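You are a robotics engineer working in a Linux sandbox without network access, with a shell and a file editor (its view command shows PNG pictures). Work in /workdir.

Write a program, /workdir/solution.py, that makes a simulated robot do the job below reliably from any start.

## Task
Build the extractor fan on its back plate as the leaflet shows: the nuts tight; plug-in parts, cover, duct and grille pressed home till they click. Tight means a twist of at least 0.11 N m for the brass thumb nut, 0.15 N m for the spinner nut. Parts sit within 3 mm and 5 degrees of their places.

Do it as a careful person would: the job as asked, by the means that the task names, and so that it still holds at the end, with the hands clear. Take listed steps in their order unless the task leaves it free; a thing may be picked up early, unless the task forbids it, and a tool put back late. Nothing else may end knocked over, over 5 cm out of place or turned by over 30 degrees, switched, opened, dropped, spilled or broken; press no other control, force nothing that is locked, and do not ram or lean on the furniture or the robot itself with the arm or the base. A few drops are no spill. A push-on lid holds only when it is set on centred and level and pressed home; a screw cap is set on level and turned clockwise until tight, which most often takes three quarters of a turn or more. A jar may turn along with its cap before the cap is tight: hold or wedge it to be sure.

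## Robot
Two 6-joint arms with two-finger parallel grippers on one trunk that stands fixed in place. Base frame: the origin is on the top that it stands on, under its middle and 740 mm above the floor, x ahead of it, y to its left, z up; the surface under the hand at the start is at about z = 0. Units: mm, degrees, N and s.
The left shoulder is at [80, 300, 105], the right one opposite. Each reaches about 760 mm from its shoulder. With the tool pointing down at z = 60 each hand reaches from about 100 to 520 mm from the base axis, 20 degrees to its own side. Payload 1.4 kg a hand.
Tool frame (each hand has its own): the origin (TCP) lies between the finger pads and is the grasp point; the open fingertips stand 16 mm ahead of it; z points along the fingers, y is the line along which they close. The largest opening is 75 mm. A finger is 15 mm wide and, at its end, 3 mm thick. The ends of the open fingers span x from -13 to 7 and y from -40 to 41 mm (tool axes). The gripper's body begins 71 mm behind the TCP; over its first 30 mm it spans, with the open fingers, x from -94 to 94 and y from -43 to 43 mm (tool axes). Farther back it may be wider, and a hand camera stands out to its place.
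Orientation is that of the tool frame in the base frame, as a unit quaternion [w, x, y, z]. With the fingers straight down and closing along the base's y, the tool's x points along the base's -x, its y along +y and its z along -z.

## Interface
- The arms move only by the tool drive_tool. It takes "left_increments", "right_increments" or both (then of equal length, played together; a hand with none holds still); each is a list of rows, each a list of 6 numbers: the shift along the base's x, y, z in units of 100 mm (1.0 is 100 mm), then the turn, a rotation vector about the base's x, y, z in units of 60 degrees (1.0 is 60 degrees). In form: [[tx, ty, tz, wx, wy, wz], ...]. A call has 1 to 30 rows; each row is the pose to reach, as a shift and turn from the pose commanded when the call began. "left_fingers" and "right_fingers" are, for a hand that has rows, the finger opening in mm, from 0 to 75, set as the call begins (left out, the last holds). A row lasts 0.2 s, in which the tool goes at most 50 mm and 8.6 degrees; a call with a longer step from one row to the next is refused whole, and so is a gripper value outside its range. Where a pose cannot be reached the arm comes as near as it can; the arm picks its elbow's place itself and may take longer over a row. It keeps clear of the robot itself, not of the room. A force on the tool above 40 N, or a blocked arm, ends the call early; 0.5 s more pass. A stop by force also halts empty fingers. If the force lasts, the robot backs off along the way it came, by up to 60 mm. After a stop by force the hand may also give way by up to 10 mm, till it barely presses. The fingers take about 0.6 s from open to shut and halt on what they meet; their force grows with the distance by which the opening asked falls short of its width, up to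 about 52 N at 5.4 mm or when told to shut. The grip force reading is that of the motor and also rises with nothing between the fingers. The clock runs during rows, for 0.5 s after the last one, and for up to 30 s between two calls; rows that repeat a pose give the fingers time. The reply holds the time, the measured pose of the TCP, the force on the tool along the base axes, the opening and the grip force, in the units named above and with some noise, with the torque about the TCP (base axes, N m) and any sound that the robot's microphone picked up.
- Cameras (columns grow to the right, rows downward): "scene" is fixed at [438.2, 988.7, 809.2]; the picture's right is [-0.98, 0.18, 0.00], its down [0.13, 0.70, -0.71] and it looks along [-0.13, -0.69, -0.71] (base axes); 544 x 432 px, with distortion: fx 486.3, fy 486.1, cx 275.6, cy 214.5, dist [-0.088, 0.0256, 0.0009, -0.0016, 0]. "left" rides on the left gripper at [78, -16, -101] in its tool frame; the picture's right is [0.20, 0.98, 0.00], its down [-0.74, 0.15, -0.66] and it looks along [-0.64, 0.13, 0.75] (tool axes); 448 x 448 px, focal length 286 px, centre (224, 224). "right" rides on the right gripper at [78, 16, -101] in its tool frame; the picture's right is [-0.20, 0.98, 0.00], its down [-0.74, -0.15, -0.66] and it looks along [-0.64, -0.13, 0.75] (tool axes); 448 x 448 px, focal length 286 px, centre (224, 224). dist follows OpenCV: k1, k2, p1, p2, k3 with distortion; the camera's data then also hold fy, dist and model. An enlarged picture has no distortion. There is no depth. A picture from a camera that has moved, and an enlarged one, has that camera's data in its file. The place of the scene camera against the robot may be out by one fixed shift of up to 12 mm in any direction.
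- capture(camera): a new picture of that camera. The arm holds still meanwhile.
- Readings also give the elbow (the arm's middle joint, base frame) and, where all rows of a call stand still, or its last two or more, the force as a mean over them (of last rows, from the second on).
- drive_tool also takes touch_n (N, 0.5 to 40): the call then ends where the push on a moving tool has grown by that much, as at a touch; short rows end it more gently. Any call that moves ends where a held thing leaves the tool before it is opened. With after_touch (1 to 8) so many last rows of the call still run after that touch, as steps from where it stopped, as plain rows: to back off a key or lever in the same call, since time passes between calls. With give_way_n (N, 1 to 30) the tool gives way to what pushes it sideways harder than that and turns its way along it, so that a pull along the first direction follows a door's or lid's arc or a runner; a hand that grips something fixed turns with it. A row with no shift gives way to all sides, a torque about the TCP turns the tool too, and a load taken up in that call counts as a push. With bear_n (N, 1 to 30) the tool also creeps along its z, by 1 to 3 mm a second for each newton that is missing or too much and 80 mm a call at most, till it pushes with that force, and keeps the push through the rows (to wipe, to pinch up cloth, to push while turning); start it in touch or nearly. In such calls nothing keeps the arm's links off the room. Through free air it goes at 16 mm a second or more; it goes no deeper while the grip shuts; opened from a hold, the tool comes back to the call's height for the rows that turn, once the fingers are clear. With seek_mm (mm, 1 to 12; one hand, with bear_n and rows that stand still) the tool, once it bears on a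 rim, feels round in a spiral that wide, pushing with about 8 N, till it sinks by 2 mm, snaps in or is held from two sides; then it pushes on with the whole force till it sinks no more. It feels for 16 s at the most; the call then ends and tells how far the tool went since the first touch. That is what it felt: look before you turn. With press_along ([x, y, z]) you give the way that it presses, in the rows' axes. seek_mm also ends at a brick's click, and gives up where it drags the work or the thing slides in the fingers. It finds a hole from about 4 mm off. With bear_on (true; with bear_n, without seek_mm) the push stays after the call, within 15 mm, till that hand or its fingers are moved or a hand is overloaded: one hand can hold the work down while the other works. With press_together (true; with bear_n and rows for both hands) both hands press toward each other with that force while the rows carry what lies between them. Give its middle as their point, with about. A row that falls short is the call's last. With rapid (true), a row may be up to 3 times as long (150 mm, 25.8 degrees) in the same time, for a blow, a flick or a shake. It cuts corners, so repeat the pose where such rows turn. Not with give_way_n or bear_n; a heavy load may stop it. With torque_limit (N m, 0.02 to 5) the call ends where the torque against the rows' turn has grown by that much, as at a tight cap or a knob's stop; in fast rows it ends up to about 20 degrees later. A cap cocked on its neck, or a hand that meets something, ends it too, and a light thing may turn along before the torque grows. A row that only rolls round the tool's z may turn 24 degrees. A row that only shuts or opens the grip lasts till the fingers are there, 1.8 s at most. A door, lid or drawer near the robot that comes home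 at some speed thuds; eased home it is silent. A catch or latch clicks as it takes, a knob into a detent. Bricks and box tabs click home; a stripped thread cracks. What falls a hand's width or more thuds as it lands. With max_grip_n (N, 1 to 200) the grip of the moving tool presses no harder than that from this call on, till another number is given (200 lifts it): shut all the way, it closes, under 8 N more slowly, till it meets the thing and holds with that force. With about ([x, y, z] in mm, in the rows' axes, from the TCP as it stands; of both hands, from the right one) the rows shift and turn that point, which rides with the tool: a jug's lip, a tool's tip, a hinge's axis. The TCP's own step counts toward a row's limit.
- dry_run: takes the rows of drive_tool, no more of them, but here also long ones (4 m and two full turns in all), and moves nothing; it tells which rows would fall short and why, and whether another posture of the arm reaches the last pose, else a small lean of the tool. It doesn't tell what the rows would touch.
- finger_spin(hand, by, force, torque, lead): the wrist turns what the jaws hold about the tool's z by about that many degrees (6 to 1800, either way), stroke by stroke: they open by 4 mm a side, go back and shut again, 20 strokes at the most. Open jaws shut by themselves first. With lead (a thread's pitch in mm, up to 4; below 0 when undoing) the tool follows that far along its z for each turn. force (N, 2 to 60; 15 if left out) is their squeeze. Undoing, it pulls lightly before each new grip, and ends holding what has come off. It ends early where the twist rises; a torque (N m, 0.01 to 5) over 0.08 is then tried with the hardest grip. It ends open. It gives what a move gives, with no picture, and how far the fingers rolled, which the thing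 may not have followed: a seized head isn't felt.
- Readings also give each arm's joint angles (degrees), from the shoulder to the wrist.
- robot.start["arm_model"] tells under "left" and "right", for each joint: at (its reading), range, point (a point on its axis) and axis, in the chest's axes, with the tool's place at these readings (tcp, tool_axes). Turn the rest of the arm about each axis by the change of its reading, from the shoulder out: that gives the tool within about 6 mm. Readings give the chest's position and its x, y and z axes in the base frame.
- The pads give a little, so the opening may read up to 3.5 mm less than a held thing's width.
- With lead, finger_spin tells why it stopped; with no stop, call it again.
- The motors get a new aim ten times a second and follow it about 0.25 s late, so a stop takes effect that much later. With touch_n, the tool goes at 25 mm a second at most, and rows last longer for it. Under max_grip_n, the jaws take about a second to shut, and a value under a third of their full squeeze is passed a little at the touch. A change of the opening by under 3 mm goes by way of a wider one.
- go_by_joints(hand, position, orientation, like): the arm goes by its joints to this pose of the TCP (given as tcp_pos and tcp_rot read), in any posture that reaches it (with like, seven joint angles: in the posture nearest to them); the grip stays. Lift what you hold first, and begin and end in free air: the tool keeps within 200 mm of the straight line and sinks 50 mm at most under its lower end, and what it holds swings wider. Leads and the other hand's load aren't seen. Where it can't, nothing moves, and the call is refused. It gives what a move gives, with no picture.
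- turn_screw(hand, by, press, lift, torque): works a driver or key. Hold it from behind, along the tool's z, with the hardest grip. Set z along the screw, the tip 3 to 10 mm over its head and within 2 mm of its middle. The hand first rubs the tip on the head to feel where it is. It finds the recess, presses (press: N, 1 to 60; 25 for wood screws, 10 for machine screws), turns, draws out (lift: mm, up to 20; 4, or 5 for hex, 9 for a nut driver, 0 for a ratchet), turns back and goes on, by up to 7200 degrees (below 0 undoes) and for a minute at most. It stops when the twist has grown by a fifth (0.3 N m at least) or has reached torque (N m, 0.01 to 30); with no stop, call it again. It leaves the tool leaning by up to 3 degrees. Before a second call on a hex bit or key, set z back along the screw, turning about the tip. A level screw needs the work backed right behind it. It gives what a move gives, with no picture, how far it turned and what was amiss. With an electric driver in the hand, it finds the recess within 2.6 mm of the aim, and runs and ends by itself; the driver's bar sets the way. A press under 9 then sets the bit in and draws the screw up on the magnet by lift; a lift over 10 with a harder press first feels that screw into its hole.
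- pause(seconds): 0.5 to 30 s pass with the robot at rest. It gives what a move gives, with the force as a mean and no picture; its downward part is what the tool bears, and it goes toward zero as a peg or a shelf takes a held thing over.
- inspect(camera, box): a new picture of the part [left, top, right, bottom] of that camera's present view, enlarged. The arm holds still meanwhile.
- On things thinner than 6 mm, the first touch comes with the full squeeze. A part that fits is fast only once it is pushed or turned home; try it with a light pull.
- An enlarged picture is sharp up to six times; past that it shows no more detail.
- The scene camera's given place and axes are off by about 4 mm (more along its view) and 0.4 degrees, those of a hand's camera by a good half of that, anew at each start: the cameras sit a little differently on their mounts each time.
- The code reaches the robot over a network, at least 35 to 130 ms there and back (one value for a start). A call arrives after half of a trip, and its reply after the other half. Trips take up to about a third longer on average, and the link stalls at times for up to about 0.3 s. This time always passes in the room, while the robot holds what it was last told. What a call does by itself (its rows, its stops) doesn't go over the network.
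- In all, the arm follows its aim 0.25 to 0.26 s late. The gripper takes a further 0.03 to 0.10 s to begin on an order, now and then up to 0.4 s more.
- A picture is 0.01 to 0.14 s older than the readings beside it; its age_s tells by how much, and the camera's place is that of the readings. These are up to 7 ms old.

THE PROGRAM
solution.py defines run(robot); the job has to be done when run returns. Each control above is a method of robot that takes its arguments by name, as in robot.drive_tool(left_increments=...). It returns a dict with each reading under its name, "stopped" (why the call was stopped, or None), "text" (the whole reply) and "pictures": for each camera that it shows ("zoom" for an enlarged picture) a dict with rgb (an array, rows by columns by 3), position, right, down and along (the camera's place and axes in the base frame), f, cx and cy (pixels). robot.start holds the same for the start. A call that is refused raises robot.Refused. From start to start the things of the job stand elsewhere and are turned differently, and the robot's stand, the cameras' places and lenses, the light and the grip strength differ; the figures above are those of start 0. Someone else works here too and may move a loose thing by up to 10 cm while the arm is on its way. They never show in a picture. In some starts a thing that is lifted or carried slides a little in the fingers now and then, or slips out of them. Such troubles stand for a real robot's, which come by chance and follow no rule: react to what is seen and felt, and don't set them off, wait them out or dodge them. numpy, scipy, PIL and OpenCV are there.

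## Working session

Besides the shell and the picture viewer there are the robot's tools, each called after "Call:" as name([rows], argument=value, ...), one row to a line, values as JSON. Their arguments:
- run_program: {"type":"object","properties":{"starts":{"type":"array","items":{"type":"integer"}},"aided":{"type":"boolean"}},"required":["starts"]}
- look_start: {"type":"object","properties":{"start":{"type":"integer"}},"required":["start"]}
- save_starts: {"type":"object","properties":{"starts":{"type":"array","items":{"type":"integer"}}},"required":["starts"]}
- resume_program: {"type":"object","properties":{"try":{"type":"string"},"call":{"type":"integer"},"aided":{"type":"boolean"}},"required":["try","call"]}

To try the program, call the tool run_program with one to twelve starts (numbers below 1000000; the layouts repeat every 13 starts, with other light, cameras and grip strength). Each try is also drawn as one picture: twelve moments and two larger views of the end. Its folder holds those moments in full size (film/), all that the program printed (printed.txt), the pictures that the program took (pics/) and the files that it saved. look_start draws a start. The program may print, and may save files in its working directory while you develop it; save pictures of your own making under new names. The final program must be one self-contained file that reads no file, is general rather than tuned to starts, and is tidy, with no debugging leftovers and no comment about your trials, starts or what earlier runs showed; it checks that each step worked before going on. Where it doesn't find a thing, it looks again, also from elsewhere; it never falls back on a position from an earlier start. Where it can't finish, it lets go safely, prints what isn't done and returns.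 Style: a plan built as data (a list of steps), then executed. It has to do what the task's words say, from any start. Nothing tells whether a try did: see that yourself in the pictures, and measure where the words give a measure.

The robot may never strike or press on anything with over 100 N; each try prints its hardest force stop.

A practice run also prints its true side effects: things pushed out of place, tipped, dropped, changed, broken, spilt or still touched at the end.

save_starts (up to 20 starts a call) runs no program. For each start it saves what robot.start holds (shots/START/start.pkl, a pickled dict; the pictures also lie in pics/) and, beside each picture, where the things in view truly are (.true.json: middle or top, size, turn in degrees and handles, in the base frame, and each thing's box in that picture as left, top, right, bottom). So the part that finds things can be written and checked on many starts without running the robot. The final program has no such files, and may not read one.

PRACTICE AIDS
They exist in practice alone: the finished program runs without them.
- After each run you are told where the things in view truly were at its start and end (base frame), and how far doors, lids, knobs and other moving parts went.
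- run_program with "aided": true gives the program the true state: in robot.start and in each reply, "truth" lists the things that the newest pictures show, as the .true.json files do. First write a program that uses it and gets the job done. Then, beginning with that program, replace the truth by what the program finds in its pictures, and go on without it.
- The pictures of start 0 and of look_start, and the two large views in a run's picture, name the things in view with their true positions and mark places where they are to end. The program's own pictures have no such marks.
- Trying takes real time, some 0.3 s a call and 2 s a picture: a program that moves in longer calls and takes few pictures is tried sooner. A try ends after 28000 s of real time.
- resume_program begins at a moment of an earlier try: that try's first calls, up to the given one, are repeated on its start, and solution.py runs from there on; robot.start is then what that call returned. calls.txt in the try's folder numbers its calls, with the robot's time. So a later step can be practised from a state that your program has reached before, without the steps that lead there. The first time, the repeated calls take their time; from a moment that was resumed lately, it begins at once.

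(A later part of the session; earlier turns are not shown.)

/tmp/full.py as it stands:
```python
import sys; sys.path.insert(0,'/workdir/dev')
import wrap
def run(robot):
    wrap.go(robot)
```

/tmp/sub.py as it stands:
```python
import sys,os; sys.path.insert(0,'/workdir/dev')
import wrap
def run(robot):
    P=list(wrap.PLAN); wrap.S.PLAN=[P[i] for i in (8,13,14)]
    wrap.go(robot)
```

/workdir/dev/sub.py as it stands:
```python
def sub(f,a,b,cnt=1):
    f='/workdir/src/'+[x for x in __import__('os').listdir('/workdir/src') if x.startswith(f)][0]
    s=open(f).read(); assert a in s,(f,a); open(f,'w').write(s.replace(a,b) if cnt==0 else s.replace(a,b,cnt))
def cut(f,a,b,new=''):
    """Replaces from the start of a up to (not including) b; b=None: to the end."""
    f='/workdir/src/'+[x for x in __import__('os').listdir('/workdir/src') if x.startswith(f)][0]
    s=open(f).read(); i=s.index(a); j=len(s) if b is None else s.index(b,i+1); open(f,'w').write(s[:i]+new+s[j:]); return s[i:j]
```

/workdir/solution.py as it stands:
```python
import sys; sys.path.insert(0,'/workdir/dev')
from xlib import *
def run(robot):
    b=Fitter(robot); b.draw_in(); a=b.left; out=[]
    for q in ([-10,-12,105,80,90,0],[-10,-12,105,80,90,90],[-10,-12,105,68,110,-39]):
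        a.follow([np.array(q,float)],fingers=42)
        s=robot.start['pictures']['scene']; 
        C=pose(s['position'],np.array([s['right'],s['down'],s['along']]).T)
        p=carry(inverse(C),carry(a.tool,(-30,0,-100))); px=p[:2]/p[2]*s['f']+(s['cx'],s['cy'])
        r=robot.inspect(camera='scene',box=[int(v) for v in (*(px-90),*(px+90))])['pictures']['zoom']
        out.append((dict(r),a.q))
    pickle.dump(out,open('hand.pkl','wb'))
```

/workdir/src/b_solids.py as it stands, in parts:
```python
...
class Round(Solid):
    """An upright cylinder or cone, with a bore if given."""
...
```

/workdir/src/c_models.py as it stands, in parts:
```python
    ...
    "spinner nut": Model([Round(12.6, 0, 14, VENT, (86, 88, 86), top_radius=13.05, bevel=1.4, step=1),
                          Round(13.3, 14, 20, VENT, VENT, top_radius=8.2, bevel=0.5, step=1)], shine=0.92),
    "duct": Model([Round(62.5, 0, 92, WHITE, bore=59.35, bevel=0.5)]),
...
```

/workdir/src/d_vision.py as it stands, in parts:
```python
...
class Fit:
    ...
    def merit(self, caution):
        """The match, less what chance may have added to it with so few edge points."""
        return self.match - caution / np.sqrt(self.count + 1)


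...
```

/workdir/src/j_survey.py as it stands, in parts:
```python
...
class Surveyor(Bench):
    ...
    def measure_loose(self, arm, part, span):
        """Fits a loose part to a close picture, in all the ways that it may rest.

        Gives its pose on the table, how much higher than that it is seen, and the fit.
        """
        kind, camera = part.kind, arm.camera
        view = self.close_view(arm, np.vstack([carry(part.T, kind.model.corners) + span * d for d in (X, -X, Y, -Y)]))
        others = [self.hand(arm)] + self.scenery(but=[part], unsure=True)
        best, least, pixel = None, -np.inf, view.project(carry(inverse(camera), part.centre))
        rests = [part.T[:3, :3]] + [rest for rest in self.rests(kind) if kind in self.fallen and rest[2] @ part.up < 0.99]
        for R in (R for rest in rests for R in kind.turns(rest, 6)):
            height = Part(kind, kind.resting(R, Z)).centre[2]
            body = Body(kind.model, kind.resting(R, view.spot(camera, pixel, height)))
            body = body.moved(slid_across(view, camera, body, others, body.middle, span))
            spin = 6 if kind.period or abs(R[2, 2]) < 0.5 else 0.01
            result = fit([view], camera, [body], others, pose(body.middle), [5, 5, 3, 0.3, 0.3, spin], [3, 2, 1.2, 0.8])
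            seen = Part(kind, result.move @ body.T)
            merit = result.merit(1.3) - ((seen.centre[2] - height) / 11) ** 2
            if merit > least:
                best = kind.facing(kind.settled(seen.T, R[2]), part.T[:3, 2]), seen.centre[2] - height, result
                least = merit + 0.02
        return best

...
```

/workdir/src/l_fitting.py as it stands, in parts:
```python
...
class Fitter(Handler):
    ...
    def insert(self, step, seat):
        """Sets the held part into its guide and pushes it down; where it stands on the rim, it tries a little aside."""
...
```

```bash
cd /workdir; python - <<'E'
import sys; sys.path.insert(0,'/workdir/dev')
from sub import *
sub('c','''top_radius=8.2, bevel=0.5, step=1)], shine=0.92)''','''top_radius=8.2, bevel=0.5, step=1),
                          Round(4.9, -0.1, 1, BLACK, step=1)], shine=0.92)''')
sub('j','merit = result.merit(1.3) -','merit = result.merit(3) -')
E
python dev/hyp.py 048_start45 92 93 94 97 98 99 048_start40 137 138 139 140 141;  for r in 048_start40 048_start41 048_start45; do n=$(grep "loose capacitor\|loose thumb" runs/$r/log.txt | grep -o "d[0-9]*$" | tr -d d); echo $r; python dev/hyp.py $r $n; done; grep -h "DROPPED cap\|DROPPED thumb\|put at.*16.0\]" runs/048*/log.txt | cut -c1-200
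```

```text
92 [0 0 1] m 0.83 n 67 rise 0.1 | [0 1 0] m 0.62 n 73 rise -5.5 | [ 0  0 -1] m 0.44 n 113 rise -3.2 |
93 [0 0 1] m 0.85 n 56 rise -0.8 | [0 1 0] m 0.42 n 55 rise 0.5 | [ 0  0 -1] m 0.63 n 113 rise -3.6 |
94 [0 0 1] m 1.00 n 37 rise 0.2 | [0 1 0] m 0.47 n 41 rise 0.1 | [ 0  0 -1] m 0.67 n 94 rise -1.9 |
97 [0 0 1] m 0.31 n 79 rise 2.5 | [0 1 0] m 0.89 n 51 rise -0.5 | [ 0  0 -1] m 0.14 n 74 rise -2.6 |
98 [0 0 1] m 0.27 n 78 rise 3.0 | [0 1 0] m 0.50 n 49 rise 1.4 | [ 0  0 -1] m 0.19 n 100 rise 5.0 |
99 [0 0 1] m 0.63 n 70 rise 5.2 | [0 1 0] m 0.91 n 72 rise 0.6 | [ 0  0 -1] m 0.34 n 112 rise 3.0 |
137 [0 0 1] m 0.96 n 68 rise -1.1 | [0 1 0] m 0.73 n 67 rise -6.5 | [ 0  0 -1] m 0.54 n 113 rise -3.7 |
138 [0 0 1] m 0.98 n 56 rise -2.4 | [0 1 0] m 0.47 n 75 rise -1.7 | [ 0  0 -1] m 0.74 n 112 rise -5.1 |
139 [0 0 1] m 1.00 n 37 rise -0.7 | [0 1 0] m 0.47 n 41 rise 0.2 | [ 0  0 -1] m 0.67 n 91 rise -3.4 |
140 [0 0 1] m 1.00 n 37 rise -0.2 | [0 1 0] m 0.50 n 38 rise 0.3 | [ 0  0 -1] m 0.66 n 90 rise -2.3 |
141 [0 0 1] m 0.93 n 68 rise -0.6 | [0 1 0] m 0.75 n 74 rise -6.2 | [ 0  0 -1] m 0.52 n 114 rise -3.5 |
048_start40
034 [0 0 1] m 0.96 n 133 rise 0.0 | [0 1 0] m 0.49 n 118 rise 1.5 | [ 0  0 -1] m 0.31 n 118 rise 0.9 |
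036 [0 0 1] m 0.78 n 133 rise -0.7 | [0 1 0] m 0.45 n 120 rise 1.3 | [ 0  0 -1] m 0.35 n 119 rise -0.5 |
059 [0 0 1] m 0.96 n 116 rise -1.0 | [0 1 0] m 0.38 n 136 rise 7.2 | [ 0  0 -1] m 0.96 n 76 rise -1.5 |
061 [0 0 1] m 0.96 n 118 rise -2.5 | [0 1 0] m 0.35 n 136 rise 5.4 | [ 0  0 -1] m 0.96 n 76 rise -2.8 |
063 [0 0 1] m 0.11 n 151 rise 2.5 | [0 1 0] m 0.94 n 73 rise -3.5 | [ 0  0 -1] m 0.14 n 136 rise 2.6 |
064 [0 0 1] m 0.17 n 99 rise -0.4 | [0 1 0] m 0.95 n 104 rise 0.2 | [ 0  0 -1] m 0.39 n 36 rise 0.6 |
066 [0 0 1] m 0.96 n 117 rise -2.7 | [0 1 0] m 0.34 n 136 rise 5.0 | [ 0  0 -1] m 0.96 n 75 rise -2.9 |
048_start41
031 [0 0 1] m 0.76 n 135 rise -0.8 | [0 1 0] m 0.50 n 117 rise 1.0 | [ 0  0 -1] m 0.31 n 120 rise -0.6 |
033 [0 0 1] m 0.90 n 127 rise -1.9 | [0 1 0] m 0.47 n 118 rise -0.9 | [ 0  0 -1] m 0.31 n 99 rise -1.3 |
051 [0 0 1] m 0.93 n 131 rise -1.0 | [0 1 0] m 0.27 n 136 rise 3.1 | [ 0  0 -1] m 0.96 n 69 rise -0.7 |
052 [0 0 1] m 0.92 n 122 rise 0.2 | [0 1 0] m 0.28 n 109 rise -0.8 | [ 0  0 -1] m 0.96 n 54 rise -0.5 |
054 [0 0 1] m 0.26 n 150 rise 0.4 | [0 1 0] m 0.94 n 81 rise -1.8 | [ 0  0 -1] m 0.48 n 97 rise -7.2 |
055 [0 0 1] m 0.22 n 129 rise 4.0 | [0 1 0] m 0.87 n 70 rise -1.1 | [ 0  0 -1] m 0.26 n 108 rise 3.8 |
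056 [0 0 1] m 0.28 n 113 rise 3.4 | [0 1 0] m 0.96 n 79 rise -1.3 | [ 0  0 -1] m 0.46 n 80 rise -0.1 |
058 [0 0 1] m 0.21 n 129 rise 3.7 | [0 1 0] m 0.98 n 136 rise -0.2 | [ 0  0 -1] m 0.21 n 108 rise 4.9 |
060 [0 0 1] m 0.95 n 117 rise -1.3 | [0 1 0] m 0.33 n 146 rise 7.8 | [ 0  0 -1] m 0.96 n 75 rise -1.4 |
048_start45
034 [0 0 1] m 0.77 n 135 rise -0.5 | [0 1 0] m 0.49 n 116 rise 0.7 | [ 0  0 -1] m 0.34 n 120 rise -0.1 |
036 [0 0 1] m 0.73 n 135 rise -0.8 | [0 1 0] m 0.49 n 120 rise 0.5 | [ 0  0 -1] m 0.35 n 118 rise -0.8 |
045 [0 0 1] m 0.43 n 125 rise 0.1 | [0 1 0] m 0.26 n 139 rise -1.9 | [ 0  0 -1] m 0.77 n 109 rise -0.2 |
046 [0 0 1] m 0.47 n 135 rise 6.9 | [0 1 0] m 0.48 n 135 rise 2.0 | [ 0  0 -1] m 0.68 n 121 rise -1.2 |
063 [0 0 1] m 0.97 n 117 rise 0.3 | [0 1 0] m 0.34 n 146 rise 8.7 | [ 0  0 -1] m 0.96 n 76 rise -0.1 |
065 [0 0 1] m 0.97 n 116 rise -0.2 | [0 1 0] m 0.32 n 145 rise 5.1 | [ 0  0 -1] m 0.94 n 76 rise -0.5 |
067 [0 0 1] m 0.97 n 117 rise -0.3 | [0 1 0] m 0.31 n 145 rise 4.8 | [ 0  0 -1] m 0.96 n 76 rise -0.6 |
  693 DROPPED thumb nut [368.2 489.4  92.1] [([140.0, 279.0, 11.0], 92.0, 0), ([367.0, 489.0, 11.0], 84.0, 0), ([388.0, 434.0, 11.0], -151.0, 0), ([160.0, 39.0, 10.0], -143.0, 0)]
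 1216    put at [281.  20.] up [0. 0. 1.] [([280.0, 21.0, 16.0], -21.0, 0)]
 1245 DROPPED capacitor [282.5  24.5 144.7] [([354.0, -83.0, 9.0], 35.0, 90)]
 1414    put at [261.  19.] up [0. 0. 1.] [([255.0, 14.0, 16.0], -105.0, 0)]
  610 DROPPED thumb nut [453.3 256.9 129.4] [([268.0, 6.0, 11.0], 104.0, 0), ([459.0, 257.0, 11.0], -105.0, 0), ([235.0, -15.0, 11.0], 99.0, 0)]
 1088 DROPPED capacitor [ 86.3  23.5 149.5] [([52.0, 109.0, 9.0], -161.0, 90)]
 1262    put at [142.  58.] up [0. 0. 1.] [([144.0, 58.0, 16.0], 79.0, 0)]
  631 DROPPED thumb nut [257.8 245.5 154.1] [([277.0, 264.0, 11.0], -148.0, 180), ([222.0, 107.0, 11.0], -133.0, 0), ([540.0, 296.0, 11.0], 124.0, 0), ([229.0, 188.0, 10.0], 5.0, 0)]
 1180    put at [140.  59.] up [0. 0. 1.] [([139.0, 57.0, 16.0], 159.0, 0)]
 1210 DROPPED capacitor [139.1  59.1 102.1] [([138.0, 73.0, 16.0], 159.0, 0)]
```

```bash
cd /workdir; awk '$1>=1638 && $1<=1730 || $1>=1851 && $1<=1894' runs/048_start40/log.txt | grep -v "look\|PRINT" | cut -c1-170; python dev/d.py 048_start40 82 86 125
```

```text
 1638    held w 43.2 m 0.98 off [ 0.2  0.8  0.8 -0.4  0.1  0.2] d078
 1644    WATCH m 0.63 best 0.83 moved [ 0.1 -0.2 -0.2 -0.1  0.2 -0.3] d079
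 1644    sight m 0.91 674 jump [-0.8  0.7 -1. ] held 0.83 rel [-1.1 -1.1 42.4] lean [-0.3 -0.4] yaw -0.4 d080
 1647    sight m 0.91 667 jump [-0.3 -0.2 -0.2] held 0.94 rel [ 0.6 -0.5 17.5] lean [-0.1 -0.1] yaw -0.0 d081
 1649    sight m 0.91 634 jump [ 0.3 -0.4 -0.2] held 0.93 rel [ 0.9  1.7 10.6] lean [-0.1 -0.3] yaw 0.1 d082
 1663     trim 12 pulses, off [ 0.8 -0.4  3.3 -0.5 -0.3  0. ]
 1663    WATCH m 0.62 best 0.92 moved [ 0.1 -0.4  0.  -0.2  0.  -0.5] d083
 1663    sight m 0.91 587 jump [0.  0.6 0.1] held 0.92 rel [-1.4 -0.7  7.8] lean [0.4 0.3] yaw 0.5 d084
 1664     trim 1 pulses, off [ 0.8 -0.3  3.1 -0.1 -0.4 -0.1]
 1668    push to 0 4 N -> rel [ 0.3 -1.   3.6] F [1.3, -2.0, 11.7] catches 0 w 43.2
 1670    push to 0 8 N -> rel [-0.2 -1.6  0.2] F [0.2, 0.1, 12.0] catches 0 w 43.2
 1672    push to 0 12 N -> rel [-0.6 -1.5 -0.2] F [3.5, -0.2, 15.7] catches 0 w 43.2
 1674    WATCH m 0.16 best 0.87 moved [ 1.7  0.1 -1.5  0.1  3.6  0. ] d085
 1674    sight m 0.90 582 jump [ 0.2 -0.1 -0.2] held 0.87 rel [0.3 0.3 3.7] lean [ 0.4 -3.4] yaw 0.2 d086
 1678    sight m 0.91 602 jump [ 0.  -1.4  0.6] held 0.90 rel [0.9 1.7 7.7] lean [ 0.2 -0.3] yaw 0.1 d087
 1686     trim 7 pulses, off [0.6 0.  2.8 0.  0.  0. ] droop [0.3 0.  0.  0.  0.  0. ]
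 1686    WATCH m 0.61 best 0.88 moved [ 0.  -0.4  0.  -0.2 -0.1 -0.4] d088
 1686    sight m 0.92 557 jump [ 0.1  0.4 -0.4] held 0.88 rel [-1.   0.3  7.9] lean [-0.2  0.2] yaw 0.3 d089
 1696     trim 8 pulses, off [ 0.8 -0.2  3.5 -0.2 -0.1  0. ] droop [0. 0. 0. 0. 0. 0.]
 1700    push to 0 4 N -> rel [-1.   0.4  4.6] F [4.2, 0.1, 12.9] catches 0 w 43.2
 1702    push to 0 8 N -> rel [0.7 0.2 4.3] F [3.8, -0.6, 15.8] catches 0 w 43.2
 1704    push to 0 12 N -> rel [-0.5  0.7  3.6] F [1.8, 0.2, 19.1] catches 0 w 43.2
 1705    WATCH m 0.25 best 0.84 moved [ 0.3 -0.1  0.1 -0.1  0.5 -0.2] d090
 1705    sight m 0.90 553 jump [-0.1  0.  -0.1] held 0.84 rel [-0.8  0.8  5.9] lean [ 0.1 -0.7] yaw 0.2 d091
 1709    WATCH m 0.52 best 0.85 moved [ 0.1 -0.3  0.  -0.1  0.  -0.3] d092
 1709    sight m 0.91 555 jump [0.1 0.6 0.7] held 0.85 rel [-0.1  1.3  7.5] lean [-0.2 -0.5] yaw 0.5 d093
 1712     trim 2 pulses, off [0.4 0.  2.4 0.  0.1 0. ] droop [0. 0. 0. 0. 0. 0.]
 1712    sight m 0.91 557 jump [ 0.   0.2 -0.4] held 0.83 rel [ 0.  -1.2  7.4] lean [-0.1  0. ] yaw -0.1 d094
 1714     trim 1 pulses, off [ 0.6 -0.2  2.7  0.1  0.  -0.1] droop [0. 0. 0. 0. 0. 0.]
 1718    push to 0 4 N -> rel [ 0.2 -1.2  4.5] F [4.6, -1.1, 12.5] catches 0 w 43.2
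 1720    push to 0 8 N -> rel [ 0.3 -1.   3.9] F [4.3, -1.5, 16.3] catches 0 w 43.2
 1722    push to 0 12 N -> rel [ 0.7 -1.   3.3] F [2.6, -0.5, 18.8] catches 0 w 43.2
 1723    WATCH m 0.22 best 0.78 moved [ 0.4 -0.2  0.  -0.1  0.7 -0.3] d095
 1723    sight m 0.92 549 jump [ 0.3  0.3 -0.2] held 0.78 rel [ 0.2 -0.4  5.9] lean [-0.3 -0.6] yaw 0.2 d096
 1727    sight m 0.90 555 jump [-0.1 -0.4  0.5] held 0.80 rel [ 0.1 -0.7  7.8] lean [-0.1 -0.3] yaw 0.2 d097
 1730     trim 2 pulses, off [ 1.1 -0.1  4.2 -0.4 -0.9  0.2] droop [0. 0. 0. 0. 0. 0.]
 1730    WATCH m 0.45 best 0.83 moved [0.1 0.5 0.  0.2 0.1 0.4] d098
 1730    sight m 0.91 550 jump [ 0.1  0.1 -0.5] held 0.83 rel [-0.5 -1.1  9.2] lean [0.5 0.8] yaw -0.2 d099
 1851    held w 43.0 m 0.98 off [-2.3  0.5 -1.5  0.   0.  -0.1] d121
 1856    WATCH m 0.67 best 0.94 moved [ 0.1 -0.1 -0.2 -0.1  0.3 -0.2] d122
 1856    sight m 0.91 688 jump [-0.6  0.7 -1.1] held 0.94 rel [-1.4  0.9 43.6] lean [-0.1 -0.3] yaw -0.3 d123
 1859    sight m 0.92 675 jump [-0.1 -0.1 -0.3] held 0.91 rel [-0.2  0.9 19.8] lean [-0.1 -0.2] yaw -0.1 d124
 1861    sight m 0.90 617 jump [ 0.1 -0.6  0.2] held 0.96 rel [ 0.9 -0.1  9.7] lean [0.  0.1] yaw 0.2 d125
 1868     trim 6 pulses, off [ 1.1 -0.2  5.  -0.3 -0.3  0.1]
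 1868    sight m 0.92 599 jump [-0.2 -0.2  0. ] held 0.93 rel [ 0.  -1.3  9.6] lean [0.2 0.3] yaw 0.2 d126
 1881     trim 11 pulses, off [ 1.2 -0.1  5.1 -0.2 -0.4  0.1] droop [ 0.   0.   0.  -0.3  0.   0. ]
 1885    push to 0 4 N -> rel [-0.1 -0.6  3.3] F [3.2, -1.7, 11.7] catches 0 w 43.0
 1887       reply left w 43.0 [378.4 224.5  49.2] F [1.9, -1.1, 9.8] | None | ['heard: snap']
 1887    push to 0 8 N -> rel [ 1.1 -1.2 -1.8] F [1.9, -1.1, 9.8] catches 1 w 43.0
 1894 STEP 11 impeller
 1894   pick left impeller [471.  58.] tilt 0 skew 0
```

View /tmp/d.png

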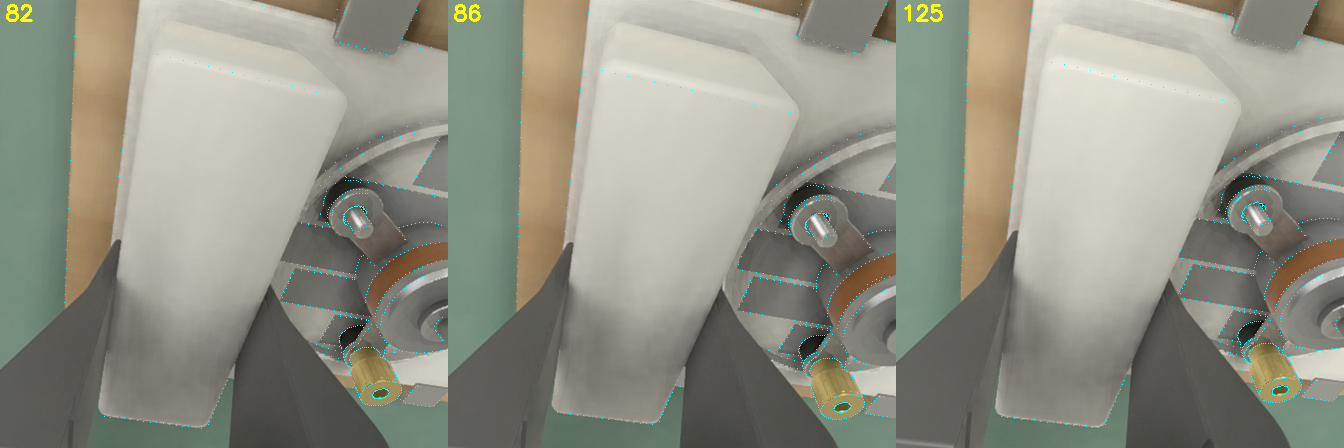

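```bash
cd /workdir; timeout 300 python dev/feas2.py 41 damp_sensor spinner_nut; cp /tmp/full.py solution.py
```

```text
damp_sensor [90.  0.  0.] 13s r-24c l-44R | l31R | l0c l31R | l31R | l8c l31R | l0c l-44R | l0c l31R | l0c l31R | l0c l-44R | l0c l-44R
damp_sensor [ 0. 90.  0.] 10s r-44R | r-15c l-44R | r0c r-44R | l-44R | l0c l-44R | l0c l-44R | l-44R | l-15c l-44R | l-44R | l31R
damp_sensor [180.   0.   0.] 19s l31R l31R | r-44R r-44R | l-44R l-44R | l31R l-44R | l31R l31R | l31R l31R | l31R l31R | l31R r-44R | l31R l31R | l0c l31R l31R
spinner_nut [90.  0.  0.] 12s l-44R | l31R | r-44R | l0c l31R | l-44R | l-15c l-44R | l0c l31R | l0c l-44R | l-31c l31R | l31R
spinner_nut [180.   0.   0.] 25s l31R l-44R | l31R l31R | l-44R l-44R | l31R l31R | l31R l-44R | l31R l31R | l31R l31R | l31R l31R | l31R l31R | l31R l31R
```

Call:
run_program(starts=[52,53,54,55,56,57,58,59,60,61,62,64], aided=true)

```text
start 52: the program ran to its end; ended at 1701 s after 893 calls; force stops 0; side effects: none; picture: runs/050_start52/film.png
truly, at the start (base frame, mm): motor grommet middle [400.0, 339.0, 5.0], turned 39.0 degrees; fan motor middle [245.0, 52.0, 39.0], turned 40.0 degrees; impeller middle [316.0, -96.0, 15.0], turned -38.0 degrees; brass thumb nut middle [526.0, 67.0, 11.0], turned 112.0 degrees; brass thumb nut middle [150.0, 112.0, 11.0], turned 102.0 degrees; brass thumb nut middle [346.0, 296.0, 11.0], turned 115.0 degrees; spinner nut middle [192.0, -131.0, 10.0], turned 129.0 degrees; motor capacitor middle [82.0, 89.0, 16.0], turned 66.0 degrees; timer module middle [209.0, 194.0, 15.0], turned -62.0 degrees; damp sensor middle [187.0, -57.0, 13.0], turned 21.0 degrees; wiring cover middle [306.0, -297.0, 21.0], turned -86.0 degrees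; fan duct middle [641.0, 231.0, 46.0], turned -76.0 degrees; fan grille middle [456.0, 463.0, 12.0], turned -57.0 degrees; fan leaflet middle [657.0, -66.0, 133.0], turned -135.0 degrees
truly, at the end (base frame, mm): fan motor middle [414.0, 167.0, 59.0], turned 105.0 degrees; impeller middle [425.0, 170.0, 71.0], turned -25.0 degrees; brass thumb nut middle [382.0, 158.0, 42.0], turned -121.0 degrees; brass thumb nut middle [455.0, 139.0, 42.0], turned 114.0 degrees; brass thumb nut middle [436.0, 212.0, 42.0], turned 67.0 degrees; spinner nut middle [425.0, 170.0, 96.0], turned 168.0 degrees; wiring cover middle [356.0, 102.0, 39.0], turned 45.0 degrees; fan duct middle [424.0, 170.0, 64.0], turned -113.0 degrees; fan grille middle [424.0, 170.0, 116.0], turned -99.0 degrees
Trying again: the damp sensor needs another grip.

start 53: the program ran to its end; ended at 2100 s after 1144 calls; force stops 1, the hardest at 40 N; side effects: none; picture: runs/050_start53/film.png
truly, at the start (base frame, mm): motor grommet middle [504.0, 351.0, 5.0], turned -62.0 degrees; motor grommet middle [194.0, 237.0, 5.0], turned -144.0 degrees; fan motor middle [295.0, 32.0, 39.0], turned 56.0 degrees; impeller middle [449.0, 61.0, 15.0], turned -153.0 degrees; brass thumb nut middle [373.0, 493.0, 11.0], turned 84.0 degrees; brass thumb nut middle [388.0, 434.0, 11.0], turned -151.0 degrees; spinner nut middle [160.0, 39.0, 10.0], turned -143.0 degrees; motor capacitor middle [485.0, -124.0, 16.0], turned 84.0 degrees; timer module middle [346.0, 135.0, 15.0], turned -75.0 degrees; damp sensor middle [158.0, -53.0, 13.0], turned 153.0 degrees; wiring cover middle [651.0, -29.0, 21.0], turned 16.0 degrees; fan duct middle [460.0, 530.0, 46.0], turned -90.0 degrees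; fan grille middle [178.0, 555.0, 12.0], turned 131.0 degrees; fan leaflet middle [718.0, 271.0, 133.0], turned -92.0 degrees
truly, at the end (base frame, mm): fan motor middle [374.0, 330.0, 59.0], turned 30.0 degrees; impeller middle [379.0, 321.0, 71.0], turned 92.0 degrees; brass thumb nut middle [358.0, 282.0, 42.0], turned -35.0 degrees; brass thumb nut middle [358.0, 358.0, 42.0], turned -180.0 degrees; spinner nut middle [380.0, 321.0, 96.0], turned -106.0 degrees; wiring cover middle [380.0, 224.0, 39.0], turned 90.0 degrees; fan duct middle [380.0, 320.0, 64.0], turned -59.0 degrees; fan grille middle [380.0, 320.0, 116.0], turned 68.0 degrees
Trying again: the thumb nut has slipped in the fingers, or out of them.
Trying again: the right arm was stopped: stopped in row 1 (left hand): the held thing left the tool; the commanded pose is now the measured one.
Trying again: the fingers do not get to the thumb nut.
Trying again: the cover needs another grip.
Trying again: the cover is not where it was.

start 54: the program ran to its end; ended at 1200 s after 640 calls; force stops 0; side effects: none; picture: runs/050_start54/film.png
truly, at the start (base frame, mm): motor grommet middle [535.0, 90.0, 5.0], turned 42.0 degrees; motor grommet middle [684.0, 339.0, 5.0], turned -63.0 degrees; motor grommet middle [256.0, 236.0, 5.0], turned 84.0 degrees; fan motor middle [132.0, 204.0, 39.0], turned -45.0 degrees; impeller middle [301.0, -105.0, 15.0], turned -54.0 degrees; brass thumb nut middle [268.0, 6.0, 11.0], turned 104.0 degrees; brass thumb nut middle [462.0, 256.0, 11.0], turned -103.0 degrees; brass thumb nut middle [235.0, -15.0, 11.0], turned 99.0 degrees; spinner nut middle [252.0, 176.0, 10.0], turned 94.0 degrees; motor capacitor middle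 [76.0, 16.0, 16.0], turned -148.0 degrees; timer module middle [131.0, -64.0, 15.0], turned -139.0 degrees; damp sensor middle [159.0, -118.0, 13.0], turned -116.0 degrees; wiring cover middle [273.0, -254.0, 21.0], turned 24.0 degrees; fan duct middle [602.0, 219.0, 46.0], turned -132.0 degrees; fan grille middle [327.0, 446.0, 12.0], turned -84.0 degrees; fan leaflet middle [597.0, -116.0, 133.0], turned -131.0 degrees
truly, at the end (base frame, mm): motor grommet middle [419.0, 103.0, 23.0], turned 23.0 degrees; motor grommet middle [346.0, 124.0, 23.0], turned -22.0 degrees; motor grommet middle [400.0, 177.0, 23.0], turned 8.0 degrees; fan motor middle [459.0, 359.0, 28.0], turned 6.0 degrees; impeller middle [301.0, -105.0, 15.0], turned -54.0 degrees; brass thumb nut middle [268.0, 6.0, 11.0], turned 104.0 degrees; brass thumb nut middle [462.0, 256.0, 11.0], turned -103.0 degrees; brass thumb nut middle [235.0, -15.0, 11.0], turned 99.0 degrees; spinner nut middle [252.0, 176.0, 10.0], turned 94.0 degrees; motor capacitor middle [76.0, 16.0, 16.0], turned -148.0 degrees; timer module middle [131.0, -64.0, 15.0], turned -139.0 degrees; damp sensor middle [159.0, -118.0, 13.0], turned -116.0 degrees; wiring cover middle [273.0, -254.0, 21.0], turned 24.0 degrees; fan duct middle [602.0, 219.0, 46.0], turned -132.0 degrees; fan grille middle [327.0, 446.0, 12.0], turned -84.0 degrees; fan leaflet middle [597.0, -116.0, 133.0], turned -131.0 degrees
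Trying again: the motor does not go in.
Trying again: the motor has slipped in the fingers, or out of them.
Trying again: the fingers have no good hold on the motor.
Trying again: the right arm was stopped: stopped in row 22 (right hand): the arm was blocked; the commanded pose is now the measured one.
Trying again: the motor is not where it was.
SKIPPED motor

start 55: the program ran to its end; ended at 2000 s after 1059 calls; force stops 0; side effects: none; picture: runs/050_start55/film.png
truly, at the start (base frame, mm): motor grommet middle [234.0, 251.0, 5.0], turned 10.0 degrees; motor grommet middle [102.0, 124.0, 5.0], turned -98.0 degrees; motor grommet middle [332.0, 276.0, 5.0], turned 122.0 degrees; fan motor middle [206.0, 86.0, 39.0], turned -119.0 degrees; impeller middle [204.0, -340.0, 15.0], turned 154.0 degrees; brass thumb nut middle [314.0, 237.0, 11.0], turned -44.0 degrees; brass thumb nut middle [487.0, 191.0, 11.0], turned 138.0 degrees; brass thumb nut middle [590.0, -5.0, 11.0], turned 2.0 degrees; spinner nut middle [499.0, -54.0, 10.0], turned -75.0 degrees; motor capacitor middle [13.0, -109.0, 16.0], turned 167.0 degrees; damp sensor middle [123.0, -81.0, 13.0], turned 7.0 degrees; wiring cover middle [312.0, -72.0, 21.0], turned 69.0 degrees; fan duct middle [639.0, 209.0, 46.0], turned -50.0 degrees; fan grille middle [510.0, 377.0, 12.0], turned 91.0 degrees; fan leaflet middle [587.0, -204.0, 133.0], turned -131.0 degrees
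truly, at the end (base frame, mm): fan motor middle [427.0, 110.0, 59.0], turned -15.0 degrees; impeller middle [424.0, 100.0, 71.0], turned -15.0 degrees; brass thumb nut middle [436.0, 141.0, 42.0], turned 67.0 degrees; spinner nut middle [424.0, 99.0, 96.0], turned 0.0 degrees; wiring cover middle [356.0, 31.0, 39.0], turned 45.0 degrees; fan duct middle [424.0, 99.0, 64.0], turned -87.0 degrees; fan grille middle [424.0, 99.0, 116.0], turned 44.0 degrees; fan leaflet middle [587.0, -204.0, 133.0], turned -131.0 degrees

start 56: the program ran to its end; ended at 1868 s after 985 calls; force stops 0; side effects: none; picture: runs/050_start56/film.png
truly, at the start (base frame, mm): motor grommet middle [271.0, 340.0, 5.0], turned 106.0 degrees; motor grommet middle [439.0, 341.0, 5.0], turned 10.0 degrees; motor grommet middle [379.0, 416.0, 5.0], turned 18.0 degrees; fan motor middle [120.0, -8.0, 39.0], turned 154.0 degrees; impeller middle [459.0, -1.0, 15.0], turned 180.0 degrees; brass thumb nut middle [278.0, -38.0, 11.0], turned 77.0 degrees; brass thumb nut middle [280.0, -176.0, 11.0], turned 101.0 degrees; brass thumb nut middle [101.0, 134.0, 11.0], turned -10.0 degrees; spinner nut middle [345.0, -160.0, 10.0], turned 105.0 degrees; motor capacitor middle [280.0, 68.0, 16.0], turned 81.0 degrees; timer module middle [517.0, 86.0, 15.0], turned -21.0 degrees; damp sensor middle [633.0, -142.0, 13.0], turned -95.0 degrees; wiring cover middle [452.0, -134.0, 21.0], turned -93.0 degrees; fan duct middle [488.0, 490.0, 46.0], turned -9.0 degrees; fan grille middle [219.0, 571.0, 12.0], turned 62.0 degrees; fan leaflet middle [711.0, 186.0, 133.0], turned -89.0 degrees
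truly, at the end (base frame, mm): fan motor middle [392.0, 221.0, 59.0], turned -90.0 degrees; impeller middle [380.0, 221.0, 71.0], turned -152.0 degrees; brass thumb nut middle [358.0, 258.0, 42.0], turned 60.0 degrees; brass thumb nut middle [358.0, 182.0, 42.0], turned 171.0 degrees; spinner nut middle [381.0, 221.0, 96.0], turned -171.0 degrees; wiring cover middle [380.0, 124.0, 39.0], turned 90.0 degrees; fan duct middle [380.0, 220.0, 64.0], turned -13.0 degrees; fan grille middle [380.0, 220.0, 116.0], turned -5.0 degrees
Trying again: the damp sensor needs another grip.

start 57: the program ran to its end; ended at 1867 s after 996 calls; force stops 0; side effects: none; picture: runs/050_start57/film.png
truly, at the start (base frame, mm): motor grommet middle [189.0, 42.0, 5.0], turned 41.0 degrees; motor grommet middle [207.0, 285.0, 5.0], turned 48.0 degrees; motor grommet middle [240.0, 136.0, 5.0], turned -29.0 degrees; fan motor middle [310.0, -127.0, 39.0], turned 47.0 degrees; impeller middle [468.0, -141.0, 15.0], turned -76.0 degrees; brass thumb nut middle [122.0, -52.0, 11.0], turned 3.0 degrees; brass thumb nut middle [536.0, 159.0, 11.0], turned -56.0 degrees; brass thumb nut middle [177.0, -49.0, 11.0], turned -22.0 degrees; spinner nut middle [104.0, 73.0, 10.0], turned 154.0 degrees; timer module middle [253.0, -6.0, 15.0], turned 46.0 degrees; damp sensor middle [479.0, -294.0, 13.0], turned -10.0 degrees; wiring cover middle [653.0, -79.0, 21.0], turned 99.0 degrees; fan duct middle [467.0, 339.0, 46.0], turned 44.0 degrees; fan grille middle [258.0, 439.0, 12.0], turned 7.0 degrees; fan leaflet middle [714.0, 187.0, 133.0], turned -88.0 degrees
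truly, at the end (base frame, mm): impeller middle [379.0, 121.0, 71.0], turned 88.0 degrees; brass thumb nut middle [358.0, 158.0, 42.0], turned 41.0 degrees; brass thumb nut middle [358.0, 82.0, 42.0], turned -84.0 degrees; spinner nut middle [379.0, 120.0, 96.0], turned -170.0 degrees; wiring cover middle [380.0, 24.0, 39.0], turned -90.0 degrees; fan duct middle [380.0, 120.0, 64.0], turned 18.0 degrees; fan grille middle [380.0, 120.0, 116.0], turned -58.0 degrees
Trying again: the grommet is not where it was.
Trying again: the damp sensor needs another grip.

start 58: the program ran to its end; ended at 555 s after 292 calls; force stops 0; side effects: none; picture: runs/050_start58/film.png
truly, at the start (base frame, mm): motor grommet middle [278.0, 73.0, 5.0], turned -43.0 degrees; motor grommet middle [458.0, 551.0, 5.0], turned 62.0 degrees; motor grommet middle [321.0, 37.0, 5.0], turned -57.0 degrees; fan motor middle [374.0, -87.0, 39.0], turned 68.0 degrees; impeller middle [510.0, 14.0, 15.0], turned 166.0 degrees; brass thumb nut middle [244.0, 250.0, 11.0], turned 15.0 degrees; brass thumb nut middle [222.0, 107.0, 11.0], turned -133.0 degrees; brass thumb nut middle [540.0, 296.0, 11.0], turned 124.0 degrees; spinner nut middle [229.0, 188.0, 10.0], turned 5.0 degrees; motor capacitor middle [267.0, -203.0, 16.0], turned 115.0 degrees; timer module middle [504.0, 171.0, 15.0], turned -81.0 degrees; damp sensor middle [233.0, -16.0, 13.0], turned 116.0 degrees; wiring cover middle [534.0, -175.0, 21.0], turned 17.0 degrees; fan duct middle [501.0, 422.0, 46.0], turned -130.0 degrees; fan grille middle [303.0, 425.0, 12.0], turned 76.0 degrees
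truly, at the end (base frame, mm): motor grommet middle [358.0, 258.0, 23.0], turned 43.0 degrees; motor grommet middle [358.0, 182.0, 23.0], turned -12.0 degrees; motor grommet middle [424.0, 220.0, 23.0], turned -8.0 degrees; fan motor middle [374.0, -87.0, 39.0], turned 68.0 degrees; impeller middle [510.0, 14.0, 15.0], turned 166.0 degrees; brass thumb nut middle [244.0, 250.0, 11.0], turned 15.0 degrees; brass thumb nut middle [540.0, 296.0, 11.0], turned 124.0 degrees; spinner nut middle [229.0, 188.0, 10.0], turned 5.0 degrees; motor capacitor middle [267.0, -203.0, 16.0], turned 115.0 degrees; timer module middle [504.0, 171.0, 15.0], turned -81.0 degrees; damp sensor middle [233.0, -16.0, 13.0], turned 116.0 degrees; wiring cover middle [534.0, -175.0, 21.0], turned 17.0 degrees; fan duct middle [501.0, 422.0, 46.0], turned -130.0 degrees; fan grille middle [303.0, 425.0, 12.0], turned 76.0 degrees; fan leaflet middle [707.0, 185.0, 133.0], turned -91.0 degrees
Trying again: the motor is not where it was.
Trying again: the motor is not where it was.
Trying again: the motor is not where it was.
Trying again: the motor is not where it was.
Trying again: the motor is not where it was.
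SKIPPED motor

start 59: the program ran to its end; ended at 2044 s after 1090 calls; force stops 0; side effects: none; picture: runs/050_start59/film.png
truly, at the start (base frame, mm): motor grommet middle [391.0, 259.0, 5.0], turned 9.0 degrees; motor grommet middle [259.0, 128.0, 5.0], turned 92.0 degrees; motor grommet middle [251.0, 230.0, 5.0], turned -171.0 degrees; fan motor middle [499.0, -43.0, 39.0], turned 46.0 degrees; impeller middle [346.0, -138.0, 15.0], turned 52.0 degrees; brass thumb nut middle [111.0, -29.0, 11.0], turned -100.0 degrees; brass thumb nut middle [305.0, 258.0, 11.0], turned 157.0 degrees; brass thumb nut middle [189.0, 132.0, 11.0], turned 165.0 degrees; spinner nut middle [217.0, 2.0, 10.0], turned 110.0 degrees; motor capacitor middle [149.0, -117.0, 16.0], turned -101.0 degrees; timer module middle [16.0, -136.0, 15.0], turned 108.0 degrees; damp sensor middle [312.0, -309.0, 13.0], turned 175.0 degrees; wiring cover middle [240.0, -68.0, 21.0], turned 133.0 degrees; fan duct middle [665.0, 217.0, 46.0], turned 163.0 degrees; fan grille middle [545.0, 432.0, 12.0], turned 158.0 degrees; fan leaflet middle [628.0, -166.0, 133.0], turned -139.0 degrees
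truly, at the end (base frame, mm): fan motor middle [414.0, 96.0, 59.0], turned 105.0 degrees; impeller middle [425.0, 99.0, 71.0], turned 105.0 degrees; brass thumb nut middle [436.0, 141.0, 42.0], turned -66.0 degrees; spinner nut middle [425.0, 99.0, 96.0], turned 127.0 degrees; wiring cover middle [356.0, 31.0, 39.0], turned -135.0 degrees; fan duct middle [424.0, 99.0, 64.0], turned 80.0 degrees; fan grille middle [424.0, 99.0, 116.0], turned 126.0 degrees; fan leaflet middle [628.0, -166.0, 133.0], turned -139.0 degrees
Trying again: the cover does not click home.

start 60: the program ran to its end; ended at 1925 s after 969 calls; force stops 0; side effects: none; picture: runs/050_start60/film.png
truly, at the start (base frame, mm): motor grommet middle [153.0, 194.0, 5.0], turned 126.0 degrees; motor grommet middle [213.0, 164.0, 5.0], turned 26.0 degrees; motor grommet middle [318.0, 400.0, 5.0], turned 150.0 degrees; fan motor middle [386.0, -148.0, 39.0], turned 1.0 degrees; impeller middle [366.0, -18.0, 15.0], turned -2.0 degrees; brass thumb nut middle [299.0, -148.0, 11.0], turned -28.0 degrees; brass thumb nut middle [548.0, 194.0, 11.0], turned 50.0 degrees; brass thumb nut middle [479.0, -62.0, 11.0], turned -153.0 degrees; spinner nut middle [249.0, 247.0, 10.0], turned 176.0 degrees; motor capacitor middle [243.0, -172.0, 16.0], turned -47.0 degrees; damp sensor middle [527.0, 121.0, 13.0], turned 84.0 degrees; wiring cover middle [451.0, -288.0, 21.0], turned -69.0 degrees; fan duct middle [461.0, 449.0, 46.0], turned 15.0 degrees; fan grille middle [178.0, 479.0, 12.0], turned -81.0 degrees; fan leaflet middle [711.0, 171.0, 133.0], turned -92.0 degrees
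truly, at the end (base frame, mm): fan motor middle [374.0, 230.0, 59.0], turned 30.0 degrees; impeller middle [379.0, 220.0, 71.0], turned 6.0 degrees; spinner nut middle [379.0, 220.0, 96.0], turned 141.0 degrees; wiring cover middle [380.0, 124.0, 39.0], turned 90.0 degrees; fan duct middle [380.0, 220.0, 64.0], turned -8.0 degrees; fan grille middle [380.0, 220.0, 116.0], turned -155.0 degrees
Trying again: the timer needs another grip.

start 61: the program ran to its end; ended at 2021 s after 1123 calls; force stops 0; side effects: none; picture: runs/050_start61/film.png
truly, at the start (base frame, mm): motor grommet middle [422.0, 301.0, 5.0], turned 180.0 degrees; motor grommet middle [533.0, 183.0, 5.0], turned 163.0 degrees; fan motor middle [347.0, 349.0, 39.0], turned 109.0 degrees; impeller middle [363.0, -139.0, 15.0], turned 71.0 degrees; brass thumb nut middle [307.0, 178.0, 11.0], turned -27.0 degrees; brass thumb nut middle [397.0, 250.0, 11.0], turned 116.0 degrees; brass thumb nut middle [217.0, -10.0, 11.0], turned -74.0 degrees; spinner nut middle [292.0, 231.0, 10.0], turned 161.0 degrees; motor capacitor middle [110.0, 120.0, 16.0], turned 104.0 degrees; timer module middle [290.0, -18.0, 15.0], turned -90.0 degrees; damp sensor middle [220.0, 163.0, 13.0], turned 15.0 degrees; wiring cover middle [140.0, -120.0, 21.0], turned -67.0 degrees; fan duct middle [712.0, 193.0, 46.0], turned -47.0 degrees; fan grille middle [492.0, 429.0, 12.0], turned -28.0 degrees; fan leaflet middle [620.0, -186.0, 133.0], turned -137.0 degrees
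truly, at the end (base frame, mm): fan motor middle [428.0, 110.0, 59.0], turned -16.0 degrees; impeller middle [424.0, 99.0, 71.0], turned 103.0 degrees; brass thumb nut middle [436.0, 141.0, 42.0], turned 80.0 degrees; spinner nut middle [425.0, 99.0, 96.0], turned 134.0 degrees; wiring cover middle [356.0, 31.0, 39.0], turned -135.0 degrees; fan duct middle [424.0, 99.0, 64.0], turned -145.0 degrees; fan grille middle [424.0, 99.0, 116.0], turned -80.0 degrees; fan leaflet middle [620.0, -186.0, 133.0], turned -137.0 degrees
Trying again: the damp sensor needs another grip.
Trying again: the cover does not click home.

start 62: the program ran to its end; ended at 2097 s after 1106 calls; force stops 0; side effects: none; picture: runs/050_start62/film.png
truly, at the start (base frame, mm): motor grommet middle [195.0, 209.0, 5.0], turned 104.0 degrees; motor grommet middle [644.0, 101.0, 5.0], turned 135.0 degrees; motor grommet middle [389.0, 253.0, 5.0], turned 117.0 degrees; fan motor middle [197.0, 17.0, 39.0], turned 14.0 degrees; impeller middle [462.0, -73.0, 15.0], turned -52.0 degrees; brass thumb nut middle [616.0, 53.0, 11.0], turned 9.0 degrees; brass thumb nut middle [512.0, 4.0, 11.0], turned -32.0 degrees; brass thumb nut middle [344.0, 275.0, 11.0], turned 140.0 degrees; spinner nut middle [327.0, 0.0, 10.0], turned -94.0 degrees; motor capacitor middle [306.0, 150.0, 16.0], turned -42.0 degrees; timer module middle [371.0, -121.0, 15.0], turned -123.0 degrees; damp sensor middle [297.0, -114.0, 13.0], turned 77.0 degrees; wiring cover middle [238.0, -232.0, 21.0], turned 73.0 degrees; fan duct middle [684.0, 253.0, 46.0], turned 136.0 degrees; fan grille middle [544.0, 370.0, 12.0], turned 108.0 degrees; fan leaflet middle [685.0, -112.0, 133.0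], turned -138.0 degrees
truly, at the end (base frame, mm): fan motor middle [449.0, 132.0, 59.0], turned 104.0 degrees; impeller middle [460.0, 134.0, 71.0], turned 43.0 degrees; brass thumb nut middle [471.0, 177.0, 42.0], turned -169.0 degrees; spinner nut middle [460.0, 135.0, 96.0], turned -89.0 degrees; wiring cover middle [392.0, 66.0, 39.0], turned -135.0 degrees; fan duct middle [460.0, 134.0, 64.0], turned 128.0 degrees; fan grille middle [460.0, 134.0, 116.0], turned 83.0 degrees
Trying again: the grommet needs another grip.
Trying again: the damp sensor needs another grip.
Trying again: the fingers have no good hold on the duct.

start 64: the program ran to its end; ended at 1851 s after 985 calls; force stops 0; side effects: none; picture: runs/050_start64/film.png
truly, at the start (base frame, mm): motor grommet middle [386.0, 330.0, 5.0], turned -52.0 degrees; motor grommet middle [230.0, 200.0, 5.0], turned 165.0 degrees; motor grommet middle [140.0, -33.0, 5.0], turned 22.0 degrees; fan motor middle [230.0, 85.0, 39.0], turned -128.0 degrees; impeller middle [313.0, -66.0, 15.0], turned 36.0 degrees; brass thumb nut middle [175.0, 140.0, 11.0], turned 78.0 degrees; brass thumb nut middle [533.0, 99.0, 11.0], turned -141.0 degrees; brass thumb nut middle [510.0, 278.0, 11.0], turned 36.0 degrees; spinner nut middle [376.0, 432.0, 10.0], turned -110.0 degrees; motor capacitor middle [468.0, -7.0, 16.0], turned 174.0 degrees; timer module middle [97.0, -113.0, 15.0], turned -46.0 degrees; damp sensor middle [98.0, 27.0, 13.0], turned -119.0 degrees; wiring cover middle [173.0, -185.0, 21.0], turned -54.0 degrees; fan duct middle [718.0, 274.0, 46.0], turned -150.0 degrees; fan grille middle [606.0, 440.0, 12.0], turned -18.0 degrees; fan leaflet middle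 [600.0, -76.0, 133.0], turned -134.0 degrees
truly, at the end (base frame, mm): fan motor middle [432.0, 161.0, 59.0], turned -135.0 degrees; impeller middle [424.0, 170.0, 71.0], turned -75.0 degrees; brass thumb nut middle [436.0, 212.0, 42.0], turned -169.0 degrees; spinner nut middle [425.0, 169.0, 96.0], turned -173.0 degrees; wiring cover middle [356.0, 102.0, 39.0], turned 45.0 degrees; fan duct middle [424.0, 170.0, 64.0], turned 175.0 degrees; fan grille middle [424.0, 170.0, 116.0], turned -58.0 degrees; fan leaflet middle [600.0, -76.0, 133.0], turned -134.0 degrees
Trying again: the grommet is not where it was.
```

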